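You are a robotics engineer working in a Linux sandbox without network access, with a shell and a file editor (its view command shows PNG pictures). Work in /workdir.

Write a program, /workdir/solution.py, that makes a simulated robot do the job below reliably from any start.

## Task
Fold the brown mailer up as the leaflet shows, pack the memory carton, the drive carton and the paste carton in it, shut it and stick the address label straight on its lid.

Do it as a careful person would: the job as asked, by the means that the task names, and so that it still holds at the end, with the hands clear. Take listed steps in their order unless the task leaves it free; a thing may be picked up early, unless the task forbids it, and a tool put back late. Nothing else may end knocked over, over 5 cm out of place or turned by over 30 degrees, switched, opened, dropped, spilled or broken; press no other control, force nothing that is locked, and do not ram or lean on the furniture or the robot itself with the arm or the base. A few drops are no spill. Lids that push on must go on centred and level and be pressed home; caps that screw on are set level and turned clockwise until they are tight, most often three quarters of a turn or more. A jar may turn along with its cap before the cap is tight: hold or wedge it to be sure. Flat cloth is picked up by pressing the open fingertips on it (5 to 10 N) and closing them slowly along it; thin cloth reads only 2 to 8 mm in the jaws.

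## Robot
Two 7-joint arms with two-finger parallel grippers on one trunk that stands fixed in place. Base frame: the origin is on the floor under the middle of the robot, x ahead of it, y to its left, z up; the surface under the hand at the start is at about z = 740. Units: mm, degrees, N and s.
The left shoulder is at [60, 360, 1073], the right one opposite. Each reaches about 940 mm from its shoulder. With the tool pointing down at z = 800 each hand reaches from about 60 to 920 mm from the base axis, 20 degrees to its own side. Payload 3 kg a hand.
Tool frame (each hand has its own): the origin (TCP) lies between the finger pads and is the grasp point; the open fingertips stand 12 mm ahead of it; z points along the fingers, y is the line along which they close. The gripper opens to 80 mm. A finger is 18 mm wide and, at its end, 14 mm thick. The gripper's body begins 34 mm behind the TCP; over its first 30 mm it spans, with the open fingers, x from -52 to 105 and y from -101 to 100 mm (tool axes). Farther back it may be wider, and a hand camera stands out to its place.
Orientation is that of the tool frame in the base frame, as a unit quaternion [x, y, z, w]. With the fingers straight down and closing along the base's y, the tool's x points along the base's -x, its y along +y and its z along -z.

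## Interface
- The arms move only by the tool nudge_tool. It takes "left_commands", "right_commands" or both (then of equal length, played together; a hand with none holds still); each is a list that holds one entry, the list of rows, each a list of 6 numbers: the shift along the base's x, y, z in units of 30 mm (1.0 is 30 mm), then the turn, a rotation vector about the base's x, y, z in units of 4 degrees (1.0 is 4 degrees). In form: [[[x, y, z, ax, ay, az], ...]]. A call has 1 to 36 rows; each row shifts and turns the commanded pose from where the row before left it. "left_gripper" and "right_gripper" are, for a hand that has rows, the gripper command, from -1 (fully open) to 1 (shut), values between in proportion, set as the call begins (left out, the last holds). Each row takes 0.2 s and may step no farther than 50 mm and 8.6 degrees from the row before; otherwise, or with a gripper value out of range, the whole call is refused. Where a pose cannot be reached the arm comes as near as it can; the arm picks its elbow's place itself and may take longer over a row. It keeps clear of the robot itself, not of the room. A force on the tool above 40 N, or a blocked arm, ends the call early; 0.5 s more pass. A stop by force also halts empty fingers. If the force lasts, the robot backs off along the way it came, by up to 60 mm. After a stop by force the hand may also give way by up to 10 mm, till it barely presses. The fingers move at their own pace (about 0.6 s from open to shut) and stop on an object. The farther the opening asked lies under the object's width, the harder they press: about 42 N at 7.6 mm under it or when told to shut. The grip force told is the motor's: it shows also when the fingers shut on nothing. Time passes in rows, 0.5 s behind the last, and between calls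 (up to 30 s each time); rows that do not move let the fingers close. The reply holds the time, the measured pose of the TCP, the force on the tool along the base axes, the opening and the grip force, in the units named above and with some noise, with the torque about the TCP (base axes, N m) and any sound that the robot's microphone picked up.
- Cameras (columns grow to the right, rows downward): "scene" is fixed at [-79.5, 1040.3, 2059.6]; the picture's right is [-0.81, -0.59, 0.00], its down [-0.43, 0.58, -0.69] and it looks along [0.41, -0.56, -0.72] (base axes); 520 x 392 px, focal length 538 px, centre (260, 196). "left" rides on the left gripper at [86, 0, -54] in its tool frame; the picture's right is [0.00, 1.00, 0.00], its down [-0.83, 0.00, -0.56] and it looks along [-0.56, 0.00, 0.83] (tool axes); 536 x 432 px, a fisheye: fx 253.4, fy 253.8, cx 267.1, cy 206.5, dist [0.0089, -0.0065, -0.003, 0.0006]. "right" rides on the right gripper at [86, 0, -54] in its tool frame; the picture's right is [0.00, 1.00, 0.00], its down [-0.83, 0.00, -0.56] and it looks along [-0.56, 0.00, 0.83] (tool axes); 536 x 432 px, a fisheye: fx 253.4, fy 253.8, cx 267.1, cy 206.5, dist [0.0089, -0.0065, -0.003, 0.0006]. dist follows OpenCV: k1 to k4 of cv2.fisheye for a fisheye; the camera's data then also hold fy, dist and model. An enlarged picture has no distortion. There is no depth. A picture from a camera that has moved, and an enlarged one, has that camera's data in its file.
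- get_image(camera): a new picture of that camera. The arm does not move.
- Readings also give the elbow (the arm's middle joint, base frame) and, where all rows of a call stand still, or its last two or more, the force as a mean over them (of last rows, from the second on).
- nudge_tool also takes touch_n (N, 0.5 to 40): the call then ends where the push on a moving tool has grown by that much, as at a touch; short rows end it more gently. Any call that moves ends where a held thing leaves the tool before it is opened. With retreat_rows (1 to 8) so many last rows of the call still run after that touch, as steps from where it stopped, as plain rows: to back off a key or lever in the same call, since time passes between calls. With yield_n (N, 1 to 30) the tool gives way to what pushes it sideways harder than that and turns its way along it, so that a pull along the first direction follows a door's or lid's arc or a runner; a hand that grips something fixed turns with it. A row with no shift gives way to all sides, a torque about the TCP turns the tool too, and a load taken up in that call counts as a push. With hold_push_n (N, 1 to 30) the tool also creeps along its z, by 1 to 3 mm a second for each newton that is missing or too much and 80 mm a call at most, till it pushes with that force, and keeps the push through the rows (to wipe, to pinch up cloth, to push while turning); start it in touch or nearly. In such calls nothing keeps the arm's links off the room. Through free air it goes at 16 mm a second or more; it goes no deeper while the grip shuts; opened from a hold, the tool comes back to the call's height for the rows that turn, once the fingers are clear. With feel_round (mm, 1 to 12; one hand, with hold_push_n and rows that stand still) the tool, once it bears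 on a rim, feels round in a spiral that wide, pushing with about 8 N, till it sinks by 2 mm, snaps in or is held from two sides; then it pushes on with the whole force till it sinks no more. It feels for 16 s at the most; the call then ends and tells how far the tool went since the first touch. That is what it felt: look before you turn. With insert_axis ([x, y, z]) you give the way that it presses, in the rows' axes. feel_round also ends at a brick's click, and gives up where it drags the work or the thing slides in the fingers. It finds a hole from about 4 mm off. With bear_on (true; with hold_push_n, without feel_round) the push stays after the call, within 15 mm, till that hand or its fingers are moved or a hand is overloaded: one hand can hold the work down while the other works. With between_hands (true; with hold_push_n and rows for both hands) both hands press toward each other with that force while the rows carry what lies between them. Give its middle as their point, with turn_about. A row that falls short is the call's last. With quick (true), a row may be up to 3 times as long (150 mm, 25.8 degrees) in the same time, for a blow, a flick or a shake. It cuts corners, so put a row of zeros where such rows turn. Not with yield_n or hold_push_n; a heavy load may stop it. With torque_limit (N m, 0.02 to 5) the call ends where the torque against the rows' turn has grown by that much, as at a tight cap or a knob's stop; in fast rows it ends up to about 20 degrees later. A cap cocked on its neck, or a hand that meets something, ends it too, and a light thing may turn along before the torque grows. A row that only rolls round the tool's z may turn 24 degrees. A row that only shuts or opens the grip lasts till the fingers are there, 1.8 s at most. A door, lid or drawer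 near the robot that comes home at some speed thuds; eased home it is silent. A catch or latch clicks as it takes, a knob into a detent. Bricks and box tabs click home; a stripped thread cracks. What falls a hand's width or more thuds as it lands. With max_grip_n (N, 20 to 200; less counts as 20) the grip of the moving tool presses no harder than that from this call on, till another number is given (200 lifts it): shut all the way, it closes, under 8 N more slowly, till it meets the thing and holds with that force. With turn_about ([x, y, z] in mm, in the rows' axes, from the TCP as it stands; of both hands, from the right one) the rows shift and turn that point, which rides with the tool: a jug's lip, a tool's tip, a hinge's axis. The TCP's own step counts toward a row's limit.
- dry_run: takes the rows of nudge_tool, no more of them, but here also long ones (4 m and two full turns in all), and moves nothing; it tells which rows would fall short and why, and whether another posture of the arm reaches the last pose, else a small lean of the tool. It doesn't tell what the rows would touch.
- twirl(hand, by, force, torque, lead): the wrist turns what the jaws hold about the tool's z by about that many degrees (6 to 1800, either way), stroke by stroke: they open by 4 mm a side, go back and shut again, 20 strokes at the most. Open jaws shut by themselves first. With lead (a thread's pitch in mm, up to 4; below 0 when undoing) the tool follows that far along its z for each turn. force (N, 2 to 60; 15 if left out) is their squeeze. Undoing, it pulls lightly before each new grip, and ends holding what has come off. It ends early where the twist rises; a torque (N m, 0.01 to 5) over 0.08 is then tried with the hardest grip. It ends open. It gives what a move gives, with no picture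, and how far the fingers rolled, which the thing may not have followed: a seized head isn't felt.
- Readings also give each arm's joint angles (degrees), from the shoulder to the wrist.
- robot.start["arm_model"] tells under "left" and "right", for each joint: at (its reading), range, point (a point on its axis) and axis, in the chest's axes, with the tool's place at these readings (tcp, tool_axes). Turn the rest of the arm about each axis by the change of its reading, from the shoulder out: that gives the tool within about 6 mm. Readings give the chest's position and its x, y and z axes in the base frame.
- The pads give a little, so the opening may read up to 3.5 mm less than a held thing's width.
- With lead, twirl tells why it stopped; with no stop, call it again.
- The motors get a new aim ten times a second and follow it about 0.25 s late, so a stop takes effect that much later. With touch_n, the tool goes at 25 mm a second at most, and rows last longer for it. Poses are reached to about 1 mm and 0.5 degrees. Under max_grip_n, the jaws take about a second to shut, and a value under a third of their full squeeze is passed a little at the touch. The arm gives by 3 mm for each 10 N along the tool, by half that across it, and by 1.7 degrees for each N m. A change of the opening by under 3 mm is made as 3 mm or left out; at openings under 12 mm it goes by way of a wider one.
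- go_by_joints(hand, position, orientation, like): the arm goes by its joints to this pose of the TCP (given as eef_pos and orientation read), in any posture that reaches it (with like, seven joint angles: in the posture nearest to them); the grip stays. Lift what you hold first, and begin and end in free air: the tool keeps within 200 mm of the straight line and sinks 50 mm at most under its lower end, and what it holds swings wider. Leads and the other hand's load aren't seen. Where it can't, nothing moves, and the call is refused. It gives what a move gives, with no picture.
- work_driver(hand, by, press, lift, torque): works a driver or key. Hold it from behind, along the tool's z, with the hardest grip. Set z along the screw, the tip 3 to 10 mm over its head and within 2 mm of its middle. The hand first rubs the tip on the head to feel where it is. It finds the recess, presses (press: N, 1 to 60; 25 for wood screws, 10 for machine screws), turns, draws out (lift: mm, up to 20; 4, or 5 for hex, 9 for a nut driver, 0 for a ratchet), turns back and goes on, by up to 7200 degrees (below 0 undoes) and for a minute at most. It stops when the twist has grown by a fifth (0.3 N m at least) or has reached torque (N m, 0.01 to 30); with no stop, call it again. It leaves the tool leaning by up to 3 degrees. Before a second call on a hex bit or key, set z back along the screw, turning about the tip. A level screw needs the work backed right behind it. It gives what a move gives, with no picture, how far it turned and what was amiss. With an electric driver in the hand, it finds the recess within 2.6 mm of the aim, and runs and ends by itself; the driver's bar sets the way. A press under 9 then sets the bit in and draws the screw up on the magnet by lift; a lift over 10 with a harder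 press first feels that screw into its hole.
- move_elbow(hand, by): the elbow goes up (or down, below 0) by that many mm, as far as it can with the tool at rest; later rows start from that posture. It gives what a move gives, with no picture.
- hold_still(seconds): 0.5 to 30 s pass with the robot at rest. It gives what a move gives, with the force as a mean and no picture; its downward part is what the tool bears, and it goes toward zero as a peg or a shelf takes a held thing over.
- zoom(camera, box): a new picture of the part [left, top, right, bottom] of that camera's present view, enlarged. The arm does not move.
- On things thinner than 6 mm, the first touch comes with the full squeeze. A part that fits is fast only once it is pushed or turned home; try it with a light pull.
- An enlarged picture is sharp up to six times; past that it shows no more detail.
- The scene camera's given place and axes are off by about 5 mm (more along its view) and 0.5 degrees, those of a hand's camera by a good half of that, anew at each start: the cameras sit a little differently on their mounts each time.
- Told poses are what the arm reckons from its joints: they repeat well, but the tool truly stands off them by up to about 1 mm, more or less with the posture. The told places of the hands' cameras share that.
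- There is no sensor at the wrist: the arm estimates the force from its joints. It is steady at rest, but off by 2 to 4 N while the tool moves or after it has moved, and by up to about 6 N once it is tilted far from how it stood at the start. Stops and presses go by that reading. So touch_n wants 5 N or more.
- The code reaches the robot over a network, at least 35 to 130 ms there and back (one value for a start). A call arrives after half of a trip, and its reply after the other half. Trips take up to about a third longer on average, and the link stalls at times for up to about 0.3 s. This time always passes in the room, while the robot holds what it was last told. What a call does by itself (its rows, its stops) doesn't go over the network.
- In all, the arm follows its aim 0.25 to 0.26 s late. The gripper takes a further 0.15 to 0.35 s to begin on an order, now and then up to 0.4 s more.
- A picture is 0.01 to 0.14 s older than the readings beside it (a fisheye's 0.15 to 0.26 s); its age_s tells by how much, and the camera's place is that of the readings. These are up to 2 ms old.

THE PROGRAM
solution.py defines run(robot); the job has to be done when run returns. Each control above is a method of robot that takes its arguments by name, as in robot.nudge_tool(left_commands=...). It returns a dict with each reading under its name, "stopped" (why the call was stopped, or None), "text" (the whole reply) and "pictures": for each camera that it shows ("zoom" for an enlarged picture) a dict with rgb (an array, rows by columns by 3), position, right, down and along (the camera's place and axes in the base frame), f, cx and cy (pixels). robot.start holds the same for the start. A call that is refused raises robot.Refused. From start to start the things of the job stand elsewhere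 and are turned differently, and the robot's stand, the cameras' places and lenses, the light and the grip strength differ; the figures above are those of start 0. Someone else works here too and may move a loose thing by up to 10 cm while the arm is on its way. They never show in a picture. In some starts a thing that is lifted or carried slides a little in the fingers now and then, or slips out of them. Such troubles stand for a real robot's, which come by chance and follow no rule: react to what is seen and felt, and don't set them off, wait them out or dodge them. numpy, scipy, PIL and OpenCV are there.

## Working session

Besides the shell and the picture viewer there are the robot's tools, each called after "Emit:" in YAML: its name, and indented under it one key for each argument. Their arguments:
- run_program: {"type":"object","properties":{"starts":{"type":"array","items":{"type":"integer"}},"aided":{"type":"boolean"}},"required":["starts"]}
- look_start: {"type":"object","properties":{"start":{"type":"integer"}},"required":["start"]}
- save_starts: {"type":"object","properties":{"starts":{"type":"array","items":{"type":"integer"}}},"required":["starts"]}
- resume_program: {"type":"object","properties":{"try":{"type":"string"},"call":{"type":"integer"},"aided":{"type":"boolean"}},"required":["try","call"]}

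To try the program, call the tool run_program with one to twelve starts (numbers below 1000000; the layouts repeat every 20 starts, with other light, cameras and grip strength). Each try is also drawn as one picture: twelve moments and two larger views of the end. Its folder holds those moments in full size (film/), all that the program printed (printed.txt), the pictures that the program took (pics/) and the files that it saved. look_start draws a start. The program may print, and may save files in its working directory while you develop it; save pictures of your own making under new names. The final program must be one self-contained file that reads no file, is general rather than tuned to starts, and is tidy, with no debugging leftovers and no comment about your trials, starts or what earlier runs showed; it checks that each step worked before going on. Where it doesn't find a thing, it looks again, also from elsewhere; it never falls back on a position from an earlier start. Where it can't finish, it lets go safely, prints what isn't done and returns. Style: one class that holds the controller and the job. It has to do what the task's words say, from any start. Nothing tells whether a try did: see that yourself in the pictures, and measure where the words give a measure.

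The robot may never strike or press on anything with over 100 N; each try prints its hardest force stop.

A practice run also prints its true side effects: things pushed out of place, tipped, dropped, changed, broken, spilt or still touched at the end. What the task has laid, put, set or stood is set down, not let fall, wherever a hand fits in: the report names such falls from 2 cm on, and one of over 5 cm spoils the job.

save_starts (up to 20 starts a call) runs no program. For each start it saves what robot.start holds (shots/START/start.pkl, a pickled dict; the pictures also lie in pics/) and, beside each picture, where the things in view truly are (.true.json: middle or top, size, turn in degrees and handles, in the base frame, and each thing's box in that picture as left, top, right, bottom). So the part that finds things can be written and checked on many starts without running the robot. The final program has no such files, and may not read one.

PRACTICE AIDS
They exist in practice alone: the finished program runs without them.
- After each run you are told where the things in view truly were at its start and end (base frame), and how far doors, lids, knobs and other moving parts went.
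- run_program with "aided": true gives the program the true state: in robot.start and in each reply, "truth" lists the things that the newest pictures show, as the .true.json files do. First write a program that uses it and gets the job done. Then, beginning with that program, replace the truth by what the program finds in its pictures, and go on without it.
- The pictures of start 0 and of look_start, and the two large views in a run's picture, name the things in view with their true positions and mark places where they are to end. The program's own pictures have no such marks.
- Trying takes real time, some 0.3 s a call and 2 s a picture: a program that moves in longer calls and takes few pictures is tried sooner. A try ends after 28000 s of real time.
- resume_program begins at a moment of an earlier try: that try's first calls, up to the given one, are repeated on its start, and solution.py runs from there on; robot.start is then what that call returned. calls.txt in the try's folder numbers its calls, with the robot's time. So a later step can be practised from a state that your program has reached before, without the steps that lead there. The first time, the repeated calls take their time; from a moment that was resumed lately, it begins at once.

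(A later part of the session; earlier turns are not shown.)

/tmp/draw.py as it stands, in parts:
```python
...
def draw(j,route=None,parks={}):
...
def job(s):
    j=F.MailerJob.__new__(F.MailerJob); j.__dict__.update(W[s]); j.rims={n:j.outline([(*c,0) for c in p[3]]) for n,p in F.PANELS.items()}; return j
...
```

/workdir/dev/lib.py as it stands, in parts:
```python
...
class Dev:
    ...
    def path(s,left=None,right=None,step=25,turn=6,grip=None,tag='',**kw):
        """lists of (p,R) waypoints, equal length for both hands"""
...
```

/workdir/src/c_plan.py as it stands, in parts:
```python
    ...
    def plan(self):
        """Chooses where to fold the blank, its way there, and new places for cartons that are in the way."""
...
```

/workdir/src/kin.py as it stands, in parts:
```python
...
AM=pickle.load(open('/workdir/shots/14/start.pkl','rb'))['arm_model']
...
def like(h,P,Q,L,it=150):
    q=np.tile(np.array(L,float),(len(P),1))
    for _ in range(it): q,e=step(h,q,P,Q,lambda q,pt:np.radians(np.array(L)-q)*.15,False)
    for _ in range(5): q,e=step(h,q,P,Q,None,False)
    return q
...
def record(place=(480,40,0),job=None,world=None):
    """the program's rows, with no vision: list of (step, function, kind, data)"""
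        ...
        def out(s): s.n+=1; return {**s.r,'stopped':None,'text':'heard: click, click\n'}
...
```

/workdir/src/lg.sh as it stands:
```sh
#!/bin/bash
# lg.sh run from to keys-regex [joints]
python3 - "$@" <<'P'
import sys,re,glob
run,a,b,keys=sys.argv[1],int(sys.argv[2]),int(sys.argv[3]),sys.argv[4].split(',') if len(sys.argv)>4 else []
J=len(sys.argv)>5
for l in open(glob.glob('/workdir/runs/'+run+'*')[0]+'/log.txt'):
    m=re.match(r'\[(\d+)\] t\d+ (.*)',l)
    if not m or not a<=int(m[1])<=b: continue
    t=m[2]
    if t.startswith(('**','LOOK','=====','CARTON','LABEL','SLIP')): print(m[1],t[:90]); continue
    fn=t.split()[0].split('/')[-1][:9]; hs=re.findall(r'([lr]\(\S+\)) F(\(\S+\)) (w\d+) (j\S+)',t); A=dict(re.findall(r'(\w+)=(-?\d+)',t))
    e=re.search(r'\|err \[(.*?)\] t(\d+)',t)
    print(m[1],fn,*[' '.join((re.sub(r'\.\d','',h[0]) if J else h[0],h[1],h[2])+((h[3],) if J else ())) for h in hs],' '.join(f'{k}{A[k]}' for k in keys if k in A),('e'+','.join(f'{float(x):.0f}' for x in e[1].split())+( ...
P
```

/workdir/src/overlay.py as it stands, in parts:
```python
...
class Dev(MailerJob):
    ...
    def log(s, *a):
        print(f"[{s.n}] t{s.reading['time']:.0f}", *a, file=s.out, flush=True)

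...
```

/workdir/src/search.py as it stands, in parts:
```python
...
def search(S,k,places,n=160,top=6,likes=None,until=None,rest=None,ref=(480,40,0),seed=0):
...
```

```bash
cd /workdir && cat src/kin.py | sed -n 1,143p; cat src/all.py src/worlds.py
```

```text
"""batched arm kinematics that mimic the robot's pseudo-inverse tracking"""
import sys; sys.path[:0]=['/workdir','/workdir/dev']
import numpy as np, pickle
from scipy.spatial.transform import Rotation as Rot
np.set_printoptions(precision=1, suppress=True, linewidth=220)
AM=pickle.load(open('/workdir/shots/14/start.pkl','rb'))['arm_model']
LIM=np.array(AM['left']['range']); CH=np.array([0,0,1073.])
def K(a): return np.array([[0,-a[2],a[1]],[a[2],0,-a[0]],[-a[1],a[0],0]])
MOD={h:[(np.array(a)/np.linalg.norm(a),np.array(c),q0) for a,c,q0 in zip(m['axis'],m['point'],m['at'])] for h,m in AM.items() if h in('left','right')}
def fk(h,q):
    N=len(q); R=np.tile(np.eye(3),(N,1,1)); t=np.zeros((N,3)); ax=np.empty((N,7,3)); pt=np.empty((N,7,3))
    for i,(a,c,q0) in enumerate(MOD[h]):
        ax[:,i]=R@a; pt[:,i]=R@c+t; d=np.radians(q[:,i]-q0)[:,None,None]; k=K(a); Q=np.eye(3)+np.sin(d)*k+(1-np.cos(d))*(k@k)
        t=np.einsum('nij,nj->ni',R,c-Q@c)+t; R=R@Q
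    return R@np.array(AM[h]['tcp'])+t+CH,R@np.array(AM[h]['tool_axes']).T,ax,pt+CH
def err(p,R,P,Q):
    D=Q@R.transpose(0,2,1); w=.5*np.stack([D[:,2,1]-D[:,1,2],D[:,0,2]-D[:,2,0],D[:,1,0]-D[:,0,1]],1)
    s=np.linalg.norm(w,axis=1,keepdims=True); c=(np.trace(D,axis1=1,axis2=2)[:,None]-1)/2
    return np.hstack([(P-p)/300,w*np.arctan2(s,c)/np.maximum(s,1e-9)])
def jac(p,ax,pt): return np.concatenate([np.cross(ax,p[:,None]-pt)/300,ax],2).transpose(0,2,1)
def step(h,q,P,Q,null=None,avoid=True):
    p,R,ax,pt=fk(h,q); e=err(p,R,P,Q); J=jac(p,ax,pt); Ji=J.transpose(0,2,1)@np.linalg.inv(J@J.transpose(0,2,1)+1e-3*np.eye(6))
    n=np.linalg.norm(e,axis=1,keepdims=True); dq=np.einsum('nij,nj->ni',Ji,e*np.minimum(1,.3/np.maximum(n,1e-9)))
    g=np.zeros_like(q) if null is None else null(q,pt)
    if avoid: g=g+np.radians(np.maximum(LIM[:,0]+17-q,0)-np.maximum(q-LIM[:,1]+17,0))*.5
    dq+=g-np.einsum('nij,nj->ni',Ji@J,g)
    return np.clip(q+np.degrees(dq),LIM[:,0],LIM[:,1]),n[:,0]*300
def swivel(h,pt):
    """elbow's angle from the top, outward positive"""
    S,E,W=pt[:,0],pt[:,3],pt[:,4]; a=W-S; a/=np.linalg.norm(a,axis=1,keepdims=True); up=np.array([0,0,1.])-a*a[:,2:]; up/=np.linalg.norm(up,axis=1,keepdims=True)
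    left=np.cross(up,a); return np.degrees(np.arctan2(((E-S)*left).sum(1),((E-S)*up).sum(1)))*(1 if h=='left' else -1)
def set_swivel(h,q,P,Q,psi,it=70):
    for _ in range(it):
        p,R,ax,pt=fk(h,q); n=np.linalg.svd(jac(p,ax,pt))[2][:,-1]; s0=swivel(h,pt); d=swivel(h,fk(h,q+n*.1)[3])-s0
        q=q+n*np.clip((psi-s0)*.1/np.where(abs(d)<1e-4,1e-4,d),-4,4)[:,None]; q,e=step(h,q,P,Q,avoid=False)
        f=(q[:,1]<0)&(q[:,0]>30)&(q[:,2]<-17); q[f,0]-=180; q[f,1]*=-1; q[f,2]+=180
    return q
def like(h,P,Q,L,it=150):
    q=np.tile(np.array(L,float),(len(P),1))
    for _ in range(it): q,e=step(h,q,P,Q,lambda q,pt:np.radians(np.array(L)-q)*.15,False)
    for _ in range(5): q,e=step(h,q,P,Q,None,False)
    return q
def caps(h,q):
    p,R,ax,pt=fk(h,q); w=pt[:,4]; a5=ax[:,4]*np.sign((ax[:,4]*(w-pt[:,3])).sum(1))[:,None]; n=ax[:,5]*(-1 if h=='left' else 1); z=R[:,:,2]
    sg=lambda a,b,k=5:a[:,None]+np.linspace(0,1,k)[None,:,None]*(b-a)[:,None]
    return {'fore':(sg(pt[:,3],w-230*a5),60),'plate':(sg(w+85*n,w-190*a5+70*n),40),'w5':(sg(w-10*n,w+80*n,3),52),'l6':(sg(w,p-207*z,3),46),'col':(sg(p-120*z,p-225*z,4),46),
            'hand':(sg(p-68*z-70*R[:,:,1],p-68*z+70*R[:,:,1],7),34),'cam':(sg(p-54*z+90*R[:,:,0],p-95*z+30*R[:,:,0],3),16)}
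def gap(ql,qr):
    A,B=caps('left',ql),caps('right',qr); st=lambda C:(np.concatenate([a for a,r in C.values()],1),np.concatenate([[r]*a.shape[1] for a,r in C.values()]),np.concatenate([[k not in('hand','cam')]*a.shape[1] for k,(a,r) in C.items()]))
    (a,ra,ia),(b,rb,ib)=st(A),st(B); D=np.linalg.norm(a[:,:,None]-b[:,None],axis=3)-ra[:,None]-rb
    return np.where(ia[:,None]|ib,D,999).min((1,2))
def record(place=(480,40,0),job=None,world=None):
    """the program's rows, with no vision: list of (step, function, kind, data)"""
    import importlib, final as F, traceback
    importlib.reload(F); S=[]
    class Rb:
        class Refused(Exception): pass
        start=pickle.load(open('/workdir/shots/14/start.pkl','rb')); r=dict(start); t=0; n=0
        def out(s): s.n+=1; return {**s.r,'stopped':None,'text':'heard: click, click\n'}
        def fn(s): return '/'.join([f.name for f in traceback.extract_stack() if f.filename.endswith('final.py') and f.name not in('play','move','call','shift','work','attempt','<lambda>','push','grip')][-2:])
        def nudge_tool(s,**a):
            out={}
            for h in F.SIDE:
                if h+'_commands' in a:
                    rows=a[h+'_commands'][0]; assert 0<len(rows)<=36; p=np.array(s.r[h+'_eef_pos']); R=Rot.from_quat(s.r[h+'_orientation']); out[h]=[]
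                    for w in rows:
                        w=np.array(w); assert np.linalg.norm(w[:3])*30<=50.01 and np.linalg.norm(w[3:])*4<=8.601
                        p=p+w[:3]*30; R=Rot.from_rotvec(w[3:]*4,degrees=True)*R; out[h].append((p,R.as_matrix()))
                    s.r[h+'_eef_pos']=p; s.r[h+'_orientation']=R.as_quat(); s.r[h+'_contact_force']=[0,0,0]
                    if 'hold_push_n' in a: s.r[h+'_contact_force']=-np.array(a['insert_axis'])*9
                    if h+'_gripper' in a: assert abs(a[h+'_gripper'])<=1; s.r[h+'_grip_width']=max(3,40*(1-a[h+'_gripper']))
                    if a.get('max_grip_n')==20: s.r[h+'_grip_width']=s.w
            s.t+=.2*len(rows)+.7; S.append((s.step,s.fn(),'rows',out,dict(j.folds),{h:s.r[h+'_grip_width'] for h in F.SIDE})); return s.out()
        def hold_still(s,seconds): s.t+=seconds; return s.out()
        def go_by_joints(s,hand,position,orientation,like):
            s.r[hand+'_eef_pos']=position; s.r[hand+'_orientation']=orientation; s.t+=3
            S.append((s.step,s.fn(),'swing',(hand,np.array(position),Rot.from_quat(orientation).as_matrix(),like),None,None)); return s.out()
    class M(job or F.MailerJob):
        def survey(s):
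            s.place=F.vec(*place); s.label=F.vec(620,380,0); s.cartons={n:F.vec(x,-220,h) for n,x,h in(('memory',380,10),('drive',560,60),('paste',680,-40))}
            s.__dict__.update(world or {}); s.view_from(s.place,130,150,960,45); s.rest('left')
        def make_room(s):
            if world: return super().make_room()
            s.work_place=[s.place,s.place]; s.rest('right')
        def look(s,*h,**k): s.robot.t+=len(h); return 0
        def picture(s,h): s.robot.t+=1
        def seek(s,h,find,p): return np.array(p)
        def pick(s,n): s.robot.w=F.CARTONS[n][0][1]; super().pick(n)
        def packed(s,*a): return True
        def box_place(s): return super().box_place() if world else s.place+(0,0,1e-3)
        def distance(s,a,b): return 30 if 0<abs(a[2]-b[2])<.01 else super().distance(a,b)
        def label_slip(s): return np.zeros(3)
        def check_label(s): pass
        def lid_angle(s,*a): return 90
        def attempt(s,what,step,*a,**k): s.robot.step=what; return step(*a)
    r=Rb(); j=M(r); j.work(); world or print(r.n,'calls',round(r.t),'s'); return S,j
def simulate(S,places,policy=None,likes=None,ref=(480,40,0),show=None):
    """per step and hand: worst values over the rows, one entry a scenario"""
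    places=np.array(places,float); N=len(places); Rz=Rot.from_euler('z',places[:,2:]-ref[2],degrees=True).as_matrix()
    tf=lambda p,R:(Rz@(p-(ref[0],ref[1],0))+np.c_[places[:,:2],np.zeros(N)],Rz@R)
    q={h:np.tile(AM[h]['at'],(N,1)).astype(float) for h in('left','right')}; out={}; last=None; aim={}
    for k,(st,fn,kind,data,folds,grips) in enumerate(S):
        if st!=last and policy and len(aim)==2: policy(st,q,aim)
        last=st; o=out.setdefault(st,{})
        if kind=='swing':
            h,p,R,L=data; aim[h]=(np.tile(p,(N,1)),np.tile(R,(N,1,1))) if fn.endswith('rest/swing') else tf(p,R); L=(likes or {}).get(k,L); q[h]=like(h,*aim[h],L); continue
        for i in range(len(next(iter(data.values())))):
            for h in data:
                aim[h]=tf(*data[h][i]); q0=q[h]
                for _ in range(2): q[h],e=step(h,q[h],*aim[h])
                mg=np.minimum(q[h]-LIM[:,0],LIM[:,1]-q[h])
                for key,v in (('rate',abs(q[h]-q0).max(1)),('lim',-mg.min(1)),('err',e)):
                    if key=='lim': o[h[0],'which']=np.where(v>o.get((h[0],key),-999),mg.argmin(1)+1,o.get((h[0],'which'),0))
                    o[h[0],key]=np.maximum(o.get((h[0],key),-999),v)
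            if i%3==0 or i==len(data[h])-1: o['gap']=np.minimum(o.get('gap',999),gap(q['left'],q['right']))
        if show is not None: show(st,fn,data,q)
    return out
def segments(S,places,choose=None,ref=(480,40,0)):
    """worst values per stretch of a hand between its swings; choose(k,hand,q,aim,fn) may change the posture after a swing"""
    places=np.array(places,float); N=len(places); Rz=Rot.from_euler('z',places[:,2:]-ref[2],degrees=True).as_matrix()
    tf=lambda p,R:(Rz@(p-(ref[0],ref[1],0))+np.c_[places[:,:2],np.zeros(N)],Rz@R)
    q={h:np.tile(AM[h]['at'],(N,1)).astype(float) for h in('left','right')}; out={}; cur={}
    for k,(st,fn,kind,data,folds,grips) in enumerate(S):
        if kind=='swing':
            h,p,R,L=data; aim=(np.tile(p,(N,1)),np.tile(R,(N,1,1))) if fn.endswith('rest/swing') else tf(p,R)
            q[h]=like(h,*aim,L,60)
            if choose: q[h]=choose(k,h,q[h],aim,fn,L)
            cur[h]=(k,'side' if R[2,2]>-.9 else 'above'); continue
        for i in range(len(next(iter(data.values())))):
            for h in data:
                aim=tf(*data[h][i]); q0=q[h]
                for _ in range(2): q[h],e=step(h,q[h],*aim)
                for _ in range(8):
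                    if e.max()<1.5: break
                    q[h],e=step(h,q[h],*aim)
                mg=np.minimum(q[h]-LIM[:,0],LIM[:,1]-q[h]); o=out.setdefault((h,cur.get(h),st),{})
                for key,v in (('rate',abs(q[h]-q0).max(1)),('lim',-mg.min(1)),('err',e)):
                    if key=='lim': o['which']=np.where(v>o.get(key,-999),mg.argmin(1)+1,o.get('which',0)); o['where']=np.where(v>o.get(key,-999),fn,o.get('where',''))
                    if not(key!='lim' and i==0 and k and S[k-1][2]=='swing'): o[key]=np.maximum(o.get(key,-999),v)
            if i%2==0 or i==len(data[h])-1:
                g=gap(q['left'],q['right'])
                for h in data: o=out[h,cur.get(h),st]; o['gap']=np.minimum(o.get('gap',999),g)
    return out
import sys; sys.path.insert(0,'/workdir/src')
from kin import *
import io, contextlib
W=pickle.load(open('/workdir/src/worlds.pkl','rb'))
for s in map(int,sys.argv[1:]):
    b=io.StringIO()
    with contextlib.redirect_stdout(b): S,j=record(world=dict(W[s]))
    t=f"{s} {np.round(W[s]['place'])}->{None if j.work_place is None else np.round(j.work_place[-1])}->{np.round(j.place)} parks {sum('aside' in x[0] and x[1].endswith('set_down') for x in S)//4} "+('' if 'folded, packed' in b.getvalue() else b.getvalue()[:60])
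    for (h,seg,st),o in segments(S,[(480,40,0)]).items():
        if seg is None: continue
        u=''.join(f' {tag}{v[0]:.0f}' for tag,v,b in (('e',o['err'],o['err']>2.5),('r',o['rate'],o['rate']>33),('g',o['gap'],o['gap']<15)) if b[0])
        if u: t+=f"\n     {h[0]} {st[-20:]}{u} j{int(o['which'][0])}:{-o['lim'][0]:.0f} {o['where'][0][-18:]}"
    print(t,flush=True)
"""survey results for the 20 layouts, from the truth and the start pictures"""
import sys; sys.path[:0]=['/workdir','/workdir/dev']
import final as F, numpy as np, pickle, layouts
def make(s):
    class Rb: start=pickle.load(open(f'/workdir/shots/{s}/start.pkl','rb'))
    j=F.MailerJob(Rb); T=layouts.truth(s); m=T['brown mailer']; l=T['address label']
    j.place=F.vec(*m['centre'][:2],F.wrap(m['yaw']+90)); j.label=F.vec(*l['centre'][:2],F.wrap(l['yaw']+90))
    j.cartons={n:F.vec(*T[n+' carton']['centre'][:2],T[n+' carton']['yaw']) for n in F.CARTONS}
    j.map_table([j.develop(h,Rb.start['pictures'][h]) for h in F.SIDE])
    return {k:getattr(j,k) for k in('place','label','cartons','near_edge','right_edge','back')}
if __name__=='__main__':
    W={s:make(s) for s in range(20)}
    import glob
    for f in glob.glob('/workdir/runs/07[3-9]_start*/state0[012]*.pkl'):
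        n,st=pickle.load(open(f,'rb')); s=int(f.split('start')[1].split('/')[0])%20
        if st.get('back') is not None and st['work_place'] is None:
            print(s,round(W[s]['near_edge']),round(st['near_edge']),round(W[s]['right_edge']),round(st['right_edge']),np.interp([-100,50,200],*W[s]['back'][:,1::-1].T),np.interp([-100,50,200],*st['back'][:,1::-1].T))
            W[s]={k:st[k] for k in W[s]}
    pickle.dump(W,open('/workdir/src/worlds.pkl','wb'))
```

```bash
cd /workdir && cat /tmp/draw.py; python src/worlds.py 2>&1 | tail -12 | cut -c1-120
```

```text
import sys; sys.path[:0]=['/workdir','/workdir/dev']
import final as F, numpy as np, pickle, cv2
W=pickle.load(open('/workdir/src/worlds.pkl','rb'))
def draw(j,route=None,parks={}):
    im=np.full((760,1100,3),255,np.uint8); P=lambda p:np.round(np.c_[550-p[:,1],1000-p[:,0]]).astype(np.int32)
    def blank(pl,c,t=1):
        for r in j.rims.values(): cv2.polylines(im,[P(j.placed(r,pl))],True,c,t)
    if route is not None:
        for pl in route[:-1]: blank(pl,(225,225,225))
        blank(route[-1],(0,160,0),2)
    blank(j.place,(40,90,160),2); cv2.polylines(im,[P(j.feeder_rim())],True,(0,0,0),2); cv2.polylines(im,[P(j.back)],False,(200,0,200),2)
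    cv2.line(im,(0,int(1000-j.near_edge)),(1100,int(1000-j.near_edge)),(0,0,255)); cv2.line(im,(int(550-j.right_edge),0),(int(550-j.right_edge),760),(0,0,255))
    for n,p in j.cartons.items(): cv2.polylines(im,[P(j.carton_rim(n,p))],True,(255,0,0),2)
    for n,p in parks.items(): cv2.polylines(im,[P(j.carton_rim(n,p))],True,(0,160,0),2)
    cv2.circle(im,(910,940),F.REACH,(0,200,200)); return im
def job(s):
    j=F.MailerJob.__new__(F.MailerJob); j.__dict__.update(W[s]); j.rims={n:j.outline([(*c,0) for c in p[3]]) for n,p in F.PANELS.items()}; return j
if __name__=='__main__':
    j=job(int(sys.argv[1]))
    try: r,p,c=j.plan(); print(r[-1],c,p)
    except RuntimeError as e: r,p=None,{}
    cv2.imwrite('/tmp/plan.png',cv2.resize(draw(j,r,p),None,fx=.7,fy=.7,interpolation=cv2.INTER_AREA))
1 261 261 -262 -262 [760. 760. 730.] [760. 760. 730.]
2 363 310 -358 -359 [805. 805. 780.] [810. 810. 780.]
18 304 261 -212 -210 [705.  710.  747.5] [690. 695. 685.]
0 397 312 -258 -258 [905. 795. 760.] [885. 795. 765.]
11 337 310 -309 -308 [ 785.  800. 1035.] [790. 800. 870.]
19 422 358 -358 -359 [847.5 865.  805. ] [845.  865.  912.5]
18 261 261 -210 -208 [690. 695. 685.] [690. 700. 715.]
18 261 261 -208 -208 [690. 700. 715.] [690. 700. 715.]
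8 260 262 -410 -410 [760.  760.  892.5] [755. 740. 890.]
8 262 262 -410 -410 [755. 740. 890.] [755. 740. 890.]
0 312 310 -258 -259 [885. 795. 765.] [890. 795. 770.]
0 310 310 -259 -259 [890. 795. 770.] [890. 795. 770.]
```

```bash
cd /workdir && cat > /tmp/d3.py <<'P'
import sys; sys.path.insert(0,'/tmp')
from draw import *
ims=[]
for s in map(int,sys.argv[1:]):
    j=job(s)
    r,p,c=j.plan(); print(s,r[-1],round(c,1))
    im=draw(j,r,p)[40:,50:1050]; cv2.putText(im,str(s),(20,50),0,1.5,(0,0,0),3); ims.append(cv2.resize(im,None,fx=.45,fy=.45,interpolation=cv2.INTER_AREA))
cv2.imwrite('/tmp/plan.png',np.hstack(ims))
P
python /tmp/d3.py 5 8 18; cat > /tmp/costs.py <<'P'
import sys; sys.path.insert(0,'/tmp')
from draw import *
for s in range(20):
    j=job(s); r,p,c=j.plan(); print(s,np.round(j.place),r[-1],round(c,1),len(p),flush=True)
P
python /tmp/costs.py
```

```text
5 [420.  50.  15.] 15.3
8 [410. -20.  10.] 48.2
18 [4.10000000e+02 1.30000000e+02 7.54951657e-15] 11.5
0 [460. 103.   4.] [ 4.8000000e+02  1.0000000e+01 -8.8817842e-16] 3.1 2
1 [388. 141.  -3.] [450.  70.  -5.] 4.8 2
2 [509.  30. -12.] [470.   0.  -5.] 0.4 0
3 [384.  80. -30.] [420.  10.  10.] 7.2 2
4 [517. 129.  -4.] [ 4.80000000e+02  4.00000000e+01 -7.99360578e-15] 1.5 1
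5 [457.   0.  23.] [420.  50.  15.] 15.3 0
6 [476. -10.  22.] [460.  50.   0.] 0.4 0
7 [536. 128.   3.] [510. 140.   5.] 2.9 1
8 [ 343. -110.   -1.] [410. -20.  10.] 48.2 1
9 [430. 127.  28.] [430.  70.   5.] 6.6 3
10 [411.  53.  18.] [430.  30.  10.] 2.3 0
11 [428.  93.  10.] [ 4.9000000e+02  4.0000000e+01 -8.8817842e-15] 0.0 0
12 [427. 105.   1.] [420. 100.   0.] 3.0 0
13 [569. -69. 130.] [480. -30.  -5.] 3.8 1
14 [451.  36.   8.] [470. -10.   5.] 2.0 1
15 [480.  71.  -2.] [470.  30.   0.] 3.7 2
16 [463.  51.  11.] [480.  50.   5.] 0.1 0
17 [495. -39.  12.] [440. -30.   5.] 1.8 0
18 [386. 242.   2.] [4.10000000e+02 1.30000000e+02 7.54951657e-15] 11.5 3
19 [566.  58. -14.] [490.  70.   5.] 0.2 0
```

View /tmp/plan.png

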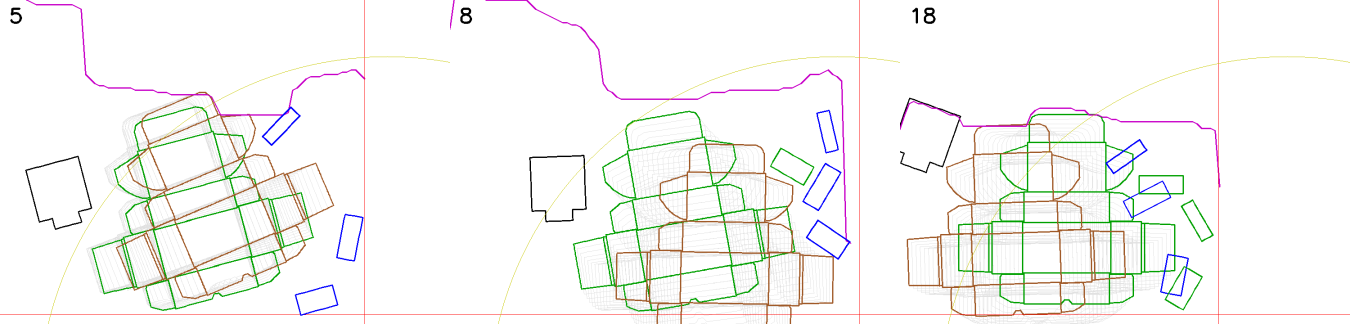

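```bash
cd /workdir && cat > /tmp/jw.py <<'P'
import re,glob,sys
run,step,h=sys.argv[1:4]; idx=list(map(int,sys.argv[4].split(',')))
for d in sorted(glob.glob(f'/workdir/runs/{run}*')):
    on=False; L=[]
    for l in open(d+'/log.txt'):
        if '=====' in l:
            if on: break
            on=step in l
        elif on:
            m=re.search(h+r'\((\S+)\) F\S+ w\d+ j(\S+) e(\S+)',l)
            if m: L.append(m)
    if L: print(d[-3:],' | '.join(L[i][2] for i in idx if i<len(L)))
P
python /tmp/jw.py 075 'left wall' l 1,2,13,20,24,27,30; python /tmp/jw.py 075 'right wall' r 1,2,5,6,17,28,31,34
```

```text
120 -85,73,110,128,-64,94,-44 | -75,64,83,144,-78,65,66 | -58,64,75,138,-82,61,76 | -56,60,82,140,-85,66,83 | -73,82,60,142,-97,21,66 | -43,65,71,134,-93,59,91 | -45,64,70,135,-93,58,90
121 -85,73,110,127,-64,94,-44 | -86,66,85,147,-80,68,53 | -70,66,77,144,-85,63,66 | -70,63,85,149,-90,67,74 | -86,84,60,148,-81,28,41 | -54,62,71,143,-95,55,83 | -57,62,70,144,-97,54,82
122 -85,74,110,127,-65,95,-44 | -72,66,83,141,-79,68,61 | -55,66,75,136,-83,63,72 | -54,62,82,139,-86,67,79 | -71,83,61,141,-89,23,57 | -40,63,70,133,-91,57,87 | -42,63,70,134,-92,56,86
125 -86,72,109,127,-64,93,-44 | -106,23,107,169,-52,28,66 | -109,-24,143,160,88,14,-38 | -18,14,41,155,139,8,-101 | 133,30,-86,160,51,27,15 | 164,25,-140,174,97,34,-47 | -86,72,109,127,-64,94,-44
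128 -85,74,110,128,-65,95,-44 | -80,60,89,160,-80,62,87 | -55,61,77,149,-85,59,99 | 128,23,-78,155,32,24,31 | 153,-24,-125,150,141,21,-106 | 164,-27,-128,139,164,6,-124 | -85,74,110,127,-65,95,-44
131 -85,73,110,128,-65,94,-44 | -79,66,84,142,-79,67,60 | -62,65,75,138,-83,62,72 | -61,61,82,142,-86,66,80 | -77,82,60,143,-90,22,57 | -47,63,70,135,-92,56,88 | -49,62,69,136,-93,55,87
133 -86,72,110,128,-64,94,-44 | -64,64,81,136,-77,66,60 | -48,65,73,131,-80,62,70 | -47,59,80,135,-84,65,78 | -64,84,62,137,-87,23,57 | -34,63,68,128,-89,56,85 | -36,62,68,130,-90,55,84
134 -85,73,110,128,-65,95,-43 | -74,63,84,147,-79,65,74 | -55,65,75,139,-83,62,85 | -52,60,83,141,-84,68,92 | -72,86,60,143,-114,24,85 | -39,67,72,133,-93,63,98 | -41,67,71,135,-94,61,98
137 -86,72,109,127,-64,93,-44 | -73,60,85,151,-78,62,77 | -52,60,75,142,-81,57,88 | -50,56,83,144,-83,65,95 | -71,87,60,146,-121,25,91 | -38,73,75,136,-97,69,102 | -42,73,74,138,-98,68,101
120 2,21,13,126,75,50,-138 | -2,10,11,136,72,55,-138 | -71,65,83,142,-79,66,66 | -64,69,68,140,-92,60,71 | -69,63,78,143,-81,62,68 | -60,80,67,140,-104,33,83 | -41,66,71,134,-93,60,91 | -42,66,70,134,-94,60,91
121 15,16,8,133,90,44,-141 | 13,4,6,144,87,48,-140 | -64,58,84,147,-76,60,82 | -66,57,84,150,-76,59,82 | -45,59,74,140,-80,57,91 | -66,90,61,144,-126,28,98 | -31,72,74,132,-96,68,104 | -34,72,73,134,-97,67,104
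122 8,17,6,132,82,49,-141 | 4,5,3,143,78,54,-139 | -76,60,84,149,-78,62,73 | -66,64,67,144,-92,56,78 | -72,58,78,147,-80,58,74 | -64,81,68,143,-111,35,93 | -44,68,72,136,-96,64,97 | -44,68,72,136,-96,63,97
128 22,16,-12,132,72,62,-144 | 19,6,-15,140,65,65,-143 | -82,65,86,150,-80,66,56 | -74,68,68,148,-96,60,60 | -80,61,80,151,-84,61,57 | -72,76,65,151,-99,32,68 | -51,63,72,147,-98,57,86 | -52,63,71,147,-98,56,85
131 5,23,13,123,77,47,-136 | 1,12,11,133,74,54,-136 | -65,64,82,140,-78,65,69 | -59,68,68,137,-90,59,74 | -63,62,77,140,-80,61,71 | -55,80,68,136,-105,33,87 | -36,67,70,130,-93,60,92 | -37,67,70,130,-93,60,91
133 29,16,-20,134,86,56,-142 | 26,4,-23,144,78,56,-140 | -83,66,86,150,-81,67,72 | -75,70,69,147,-96,62,76 | -80,64,80,150,-84,63,74 | -70,83,67,146,-113,37,91 | -50,70,74,140,-98,65,97 | -50,70,72,140,-98,64,97
134 -5,22,16,125,67,53,-137 | -9,12,14,133,65,59,-138 | -74,63,83,142,-78,64,58 | -67,67,68,140,-91,58,63 | -72,61,78,143,-80,60,60 | -63,76,66,142,-96,29,72 | -44,62,70,137,-93,55,86 | -45,62,68,137,-93,54,85
137 23,18,-15,131,77,61,-144 | 20,7,-18,140,68,63,-142 | -83,65,85,149,-81,66,59 | -74,69,69,145,-95,60,64 | -79,63,80,148,-83,62,61 | -69,77,66,147,-100,31,73 | -49,62,71,142,-96,56,88 | -50,62,70,143,-97,56,88
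```

```bash
cd /workdir && src/lg.sh 075_start125 197 203 X J | cut -c1-100; src/lg.sh 075_start128 236 250 X J | cut -c1-90; grep -h "^\[24[3-7]\]" runs/075_start128/log.txt | grep -o "leant.*" | head -3
```

```text
197 release l(3,200,116) (-1,0,2) w80 j-98,20,104,167,-44,22,-27   
197 ===== fold the left wall
198 rest l(134,249,300) (-2,-0,2) w80 j-110,43,118,142,-37,64,-42   
199 swing l(199,272,310) (-0,-0,2) w80 j-86,72,109,127,-64,93,-44   
200 hop l(-0,238,110) (1,0,2) w0 j-106,23,107,169,-52,28,66   
202 LOOK ('left',) [0.99, 0.99] moved 2.0 err [ 0.5 -0.9  0. ] left inner 2/1
203 loosen l(-0,238,17) (0,1,3) w0 j-130,-20,163,160,77,6,-28   
236 push l(0,251,14) (-2,7,1) w0 j-68,61,66,155,-98,54,95   
237 push l(0,225,64) (1,3,1) w0 j-69,59,77,156,-88,57,94   
238 bend l(0,160,70) (-0,2,-0) w0 j-55,61,77,149,-85,59,99   
240 bend l(0,235,85) (1,-0,-2) w0 j-74,58,82,158,-84,57,91   
241 crease_wa l(-5,213,110) (-0,0,-0) w45 j-17,-3,57,162,104,10,-50   
242 crease_wa l(-5,194,53) (-1,-2,-1) w45 j3,16,31,149,141,6,-97   
243 grip l(-5,194,53) (-1,-2,-1) w20 j3,16,31,149,141,6,-97   
244 grip l(-6,195,53) (-1,1,-1) w3 j3,16,31,149,141,6,-97   
245 crease_wa l(-6,75,124) (-1,2,2) w3 j121,40,-69,133,22,55,42   
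247 crease_wa l(-5,141,112) (-1,2,3) w3 j128,23,-78,155,32,24,31   
248 grip l(-5,141,112) (-0,-1,0) w58 j128,22,-78,155,32,24,31   
249 crease_wa l(-4,136,159) (0,0,-1) w58 j146,26,-98,154,30,33,31   
250 fold_wall l(-5,203,79) (-1,-2,1) w58 j136,-14,-115,160,126,26,-93   
```

```bash
cd /workdir && cat > /tmp/j4.py <<'P'
import re,glob,numpy as np,collections
# real runs: calls at which j4 is large, and whether the posture jumped
rows=[]
for d in sorted(glob.glob('/workdir/runs/07[35]*')):
    last={}; step=''
    for l in open(d+'/log.txt'):
        m=re.search('===== (.*)',l)
        if m: step=m[1]
        for h,j in re.findall(r'([lr])\(\S+\) F\S+ w\d+ j(\S+)',l):
            q=np.array(j.split(','),float)
            if h in last and 'swing' not in l: rows.append((d[-12:],step,h,last[h],q,l.split()[2]))
            last[h]=q
H=collections.Counter(); J=collections.Counter()
for d,step,h,a,b,fn in rows:
    if a[1]>45 and d.startswith('075'):
        k=int(max(a[3],b[3])//4*4); H[k]+=1; J[k]+=b[1]<a[1]-25
print([(k,H[k],int(J[k])) for k in sorted(H) if k>=140])
M=collections.defaultdict(dict)
for d,step,h,a,b,fn in rows:
    if d.startswith('075') and b[3]>=156: M[d[-3:]][h+step[-14:]]=max(M[d[-3:]].get(h+step[-14:],0),int(b[3]))
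for k,v in M.items(): print(k,v)
P
python /tmp/j4.py
```

```text
[(140, 325, 2), (144, 259, 0), (148, 192, 1), (152, 137, 0), (156, 109, 0), (160, 39, 2), (164, 9, 3), (168, 10, 3), (172, 31, 5)]
120 {'ry carton aside': 162, 'r memory carton': 170, 'l memory carton': 173}
121 {'lind the things': 156, 'ry carton aside': 162, 'lleft front ear': 165, 'light front ear': 160, 'l left back ear': 162, 'l the left wall': 157, 'rthe right wall': 158, 'r memory carton': 160, 'le drive carton': 174, 're drive carton': 157}
122 {'rthe right wall': 158, 'r memory carton': 159, 're drive carton': 156, 're paste carton': 156}
125 {'lleft front ear': 168, 'light front ear': 165, 'l left back ear': 166, 'l the back wall': 167, 'l the left wall': 174}
128 {'rind the things': 162, 'rthe front wall': 160, 'r there is room': 160, 'rleft front ear': 156, 'lleft front ear': 158, 'right front ear': 166, 'l the back wall': 160, 'l the left wall': 172, 'rthe right wall': 161, 'l memory carton': 169, 'r memory carton': 159, 'le drive carton': 174, 're drive carton': 156}
131 {'r memory carton': 160, 'le drive carton': 174, 'le paste carton': 173, 'lh of both arms': 173}
133 {'ry carton aside': 160, 'rthe right wall': 161, 'r memory carton': 160, 'le drive carton': 173, 're drive carton': 156, 'le paste carton': 173, 're paste carton': 156, 'lh of both arms': 173}
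134 {'re carton aside': 158, 'l the left wall': 157, 'le drive carton': 174}
137 {'right front ear': 161, 'l the left wall': 160, 'rthe right wall': 158, 'r memory carton': 170, 're drive carton': 160, 're paste carton': 156}
138 {'lind the things': 156, 'ry carton aside': 157, 'lleft front ear': 174}
```

```bash
cd /workdir && cat > /tmp/j4map.py <<'P'
import sys; sys.path.insert(0,'/workdir/src')
from kin import *
import final as F
S,j=record()
places=np.array([(x,y,h) for x in (410,440,470) for y in (-60,0,60,130) for h in (-10,0,10)],float)
N=len(places); ref=(480,40,0); Rz=Rot.from_euler('z',places[:,2:],degrees=True).as_matrix()
tf=lambda p,R:(Rz@(p-(480,40,0))+np.c_[places[:,:2],np.zeros(N)],Rz@R)
q={h:np.tile(AM[h]['at'],(N,1)).astype(float) for h in F.SIDE}; out={}
for k,(st,fn,kind,data,folds,grips) in enumerate(S):
    if 'wing' in st: break
    if kind=='swing':
        h,p,R,L=data; q[h]=like(h,np.tile(p,(N,1)),np.tile(R,(N,1,1)),L,60); continue
    for i in range(len(next(iter(data.values())))):
        for h in data:
            for _ in range(3): q[h],e=step(h,q[h],*tf(*data[h][i]))
            if 'rest' in fn: continue
            p,R=data[h][i]; key=(h[0],st[-16:],fn[-22:]); v=q[h][:,3]
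            if key not in out or v.mean()>out[key][0].mean(): out[key]=(v.copy(),p-(480,40,740),p-207*R[:,2]-(480,40,740))
pickle.dump((places,out),open('/tmp/j4.pkl','wb'))
sel=[i for i,p in enumerate(places) if tuple(p) in [(410,130,0),(410,60,0),(410,0,0),(410,-60,0),(440,130,0),(440,0,0),(410,60,10),(410,0,-10)]]
print(places[sel].tolist())
for key,(v,p,f) in out.items():
    if v[sel].max()>158 and 'find' not in key[1]: print(*key,p.round(),f.round(),v[sel].round().astype(int))
P
python /tmp/j4map.py
```

```text
The mailer is folded, packed, shut and labelled.
404 calls 762 s
[[410.0, -60.0, 0.0], [410.0, 0.0, -10.0], [410.0, 0.0, 0.0], [410.0, 60.0, 0.0], [410.0, 60.0, 10.0], [410.0, 130.0, 0.0], [440.0, 0.0, 0.0], [440.0, 130.0, 0.0]]
r e the front wall raise_front [ -50. -173.  191.] [ -50. -173.  398.] [161 160 157 151 147 143 152 139]
r e the front wall raise_front/bend [-111.  -81.   93.] [-111.  -93.  300.] [163 155 156 148 148 137 152 134]
r e the front wall away/hop [-111.  -81.  122.] [-111.  -93.  329.] [164 156 157 148 149 138 153 135]
r re there is room hover/hop [ -40. -103.  137.] [ -51. -146.  339.] [160 156 154 148 145 138 150 135]
r re there is room carry_blank/take_front [-64. -65. 103.] [ -78. -119.  303.] [159 153 153 145 145 136 149 133]
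l e left front ear hover/hop [-124.  134.  112.] [-124.  113.  318.] [153 161 161 168 168 174 157 170]
l e left front ear fold_front_ear [-124.  134.   92.] [-124.  113.  298.] [153 160 160 167 167 174 157 169]
l e left front ear away/hop [-59. 111. 122.] [-59. 154. 324.] [150 154 156 162 164 167 152 162]
r  right front ear take_front/release [-65. -83. 126.] [ -79. -137.  325.] [162 157 156 149 148 139 152 136]
r  right front ear away/hop [ -59. -111.  122.] [ -59. -154.  324.] [162 159 156 150 147 141 152 137]
l  right front ear hover/hop [-65.  65. 126.] [-79. 119. 326.] [147 153 154 161 161 167 150 162]
l  right front ear d_front_ear/take_front [-64.  65. 103.] [-78. 119. 303.] [145 152 153 159 160 165 149 161]
l  right front ear take_front/clamp [-60.  65.  58.] [-74. 119. 258.] [142 149 149 156 156 161 146 157]
r  right front ear hover/hop [-124. -134.  112.] [-124. -113.  318.] [168 161 161 153 153 143 157 140]
r  right front ear fold_front_ear [-124. -134.   92.] [-124. -113.  298.] [167 160 160 153 153 143 157 139]
l he left back ear pin_beside/release [-65.  83. 126.] [-79. 137. 325.] [149 155 156 162 164 168 152 163]
l he left back ear away/hop [-40. 117. 137.] [-51. 161. 339.] [150 153 156 161 164 166 152 161]
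l se the back wall raise_back/release [  0. 201.  97.] [  0. 219. 304.] [149 147 154 157 164 159 149 153]
l se the back wall hover/hop [  0. 201. 115.] [  0. 219. 322.] [150 148 154 157 164 159 149 154]
l se the back wall put_pin/pin [  0. 201.  91.] [  0. 219. 298.] [149 147 153 156 163 158 148 153]
l ld the left wall hover/hop [ -0. 239. 112.] [ -0. 239. 319.] [150 147 154 157 164 158 149 152]
l ld the left wall lift_flap/loosen [ -0. 239.  88.] [ -0. 239. 296.] [150 147 154 156 163 157 149 152]
l ld the left wall lift_flap/bend [  0. 235.  85.] [  0. 235. 292.] [149 146 153 156 163 157 148 152]
l ld the left wall fold_wall/crease_wall [ -6. 214. 110.] [-35. 290. 300.] [156 152 160 162 169 162 155 157]
l ld the left wall crease_wall/clamp [ -6. 194.  53.] [-35. 277. 241.] [150 149 154 157 162 158 150 154]
l ld the left wall fold_wall [-25. 260. 160.] [-54. 260. 365.] [160 157 164 166 174 167 159 162]
l ld the left wall away/hop [-17. 260. 162.] [-44. 261. 367.] [159 155 163 165 172 165 158 160]
l d the right wall hover/hop [ 56. 176. 230.] [ 54. 342. 354.] [147 139 149 150 160 148 144 142]
r d the right wall hover/hop [   5. -254.  130.] [   5. -254.  337.] [156 162 154 151 143 145 149 140]
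r d the right wall lift_flap/loosen [  -0. -239.   88.] [  -0. -239.  296.] [156 160 154 150 143 144 149 139]
r d the right wall lift_flap/bend [   0. -235.   85.] [   0. -235.  292.] [156 160 153 149 142 143 148 139]
r d the right wall fold_wall/crease_wall [  -6. -214.  110.] [ -35. -290.  300.] [162 166 160 156 149 149 155 145]
r d the right wall crease_wall/clamp [  -6. -194.   53.] [ -35. -277.  241.] [158 159 155 150 145 144 150 140]
r d the right wall fold_wall [ -25. -260.  160.] [ -54. -260.  365.] [166 170 164 160 153 153 159 149]
r d the right wall away/hop [ -17. -260.  162.] [ -44. -261.  367.] [165 169 163 159 152 152 158 148]
l he memory carton pack [ 40. 260. 230.] [ 40. 406. 376.] [153 140 153 151 164 147 147 141]
r he memory carton round_lid/hop [-101. -265.   90.] [-119. -268.  296.] [174 174 174 169 163 162 169 158]
r he memory carton pack/pick [-101. -260.   66.] [-119. -263.  272.] [174 174 172 167 162 160 168 156]
r he memory carton pack [ -25. -260.  112.] [ -43. -282.  317.] [165 170 163 159 152 153 158 149]
l the drive carton pack [ 40. 260. 230.] [ 40. 406. 376.] [153 140 153 151 164 147 147 141]
r the drive carton round_lid/hop [ -25. -265.   50.] [ -43. -243.  255.] [162 165 159 155 148 148 154 144]
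r the drive carton pack [ -25. -265.  125.] [ -43. -265.  331.] [165 169 162 159 151 152 157 148]
l the paste carton pack [ 40. 260. 230.] [ 40. 406. 376.] [153 140 153 151 164 147 147 141]
r the paste carton round_lid/hop [ -25. -265.   50.] [ -43. -265.  256.] [161 166 159 156 149 150 155 145]
r the paste carton pack [ -25. -265.  125.] [ -43. -265.  331.] [165 169 162 159 152 152 157 148]
r ach of both arms hover/hop [ -25. -222.  124.] [ -46. -222.  330.] [164 165 160 155 150 148 155 144]
```

```bash
cd /workdir && python - <<'P'
import cv2,numpy as np
ims=[cv2.resize(cv2.imread(f'shots/{s}/pics/000_scene.png')[40:360,40:480],None,fx=1.1,fy=1.1) for s in (5,8,18,12)]
cv2.imwrite('/tmp/m.png',np.vstack([np.hstack(ims[:2]),np.hstack(ims[2:])]))
P
```

```text
(no output)
```

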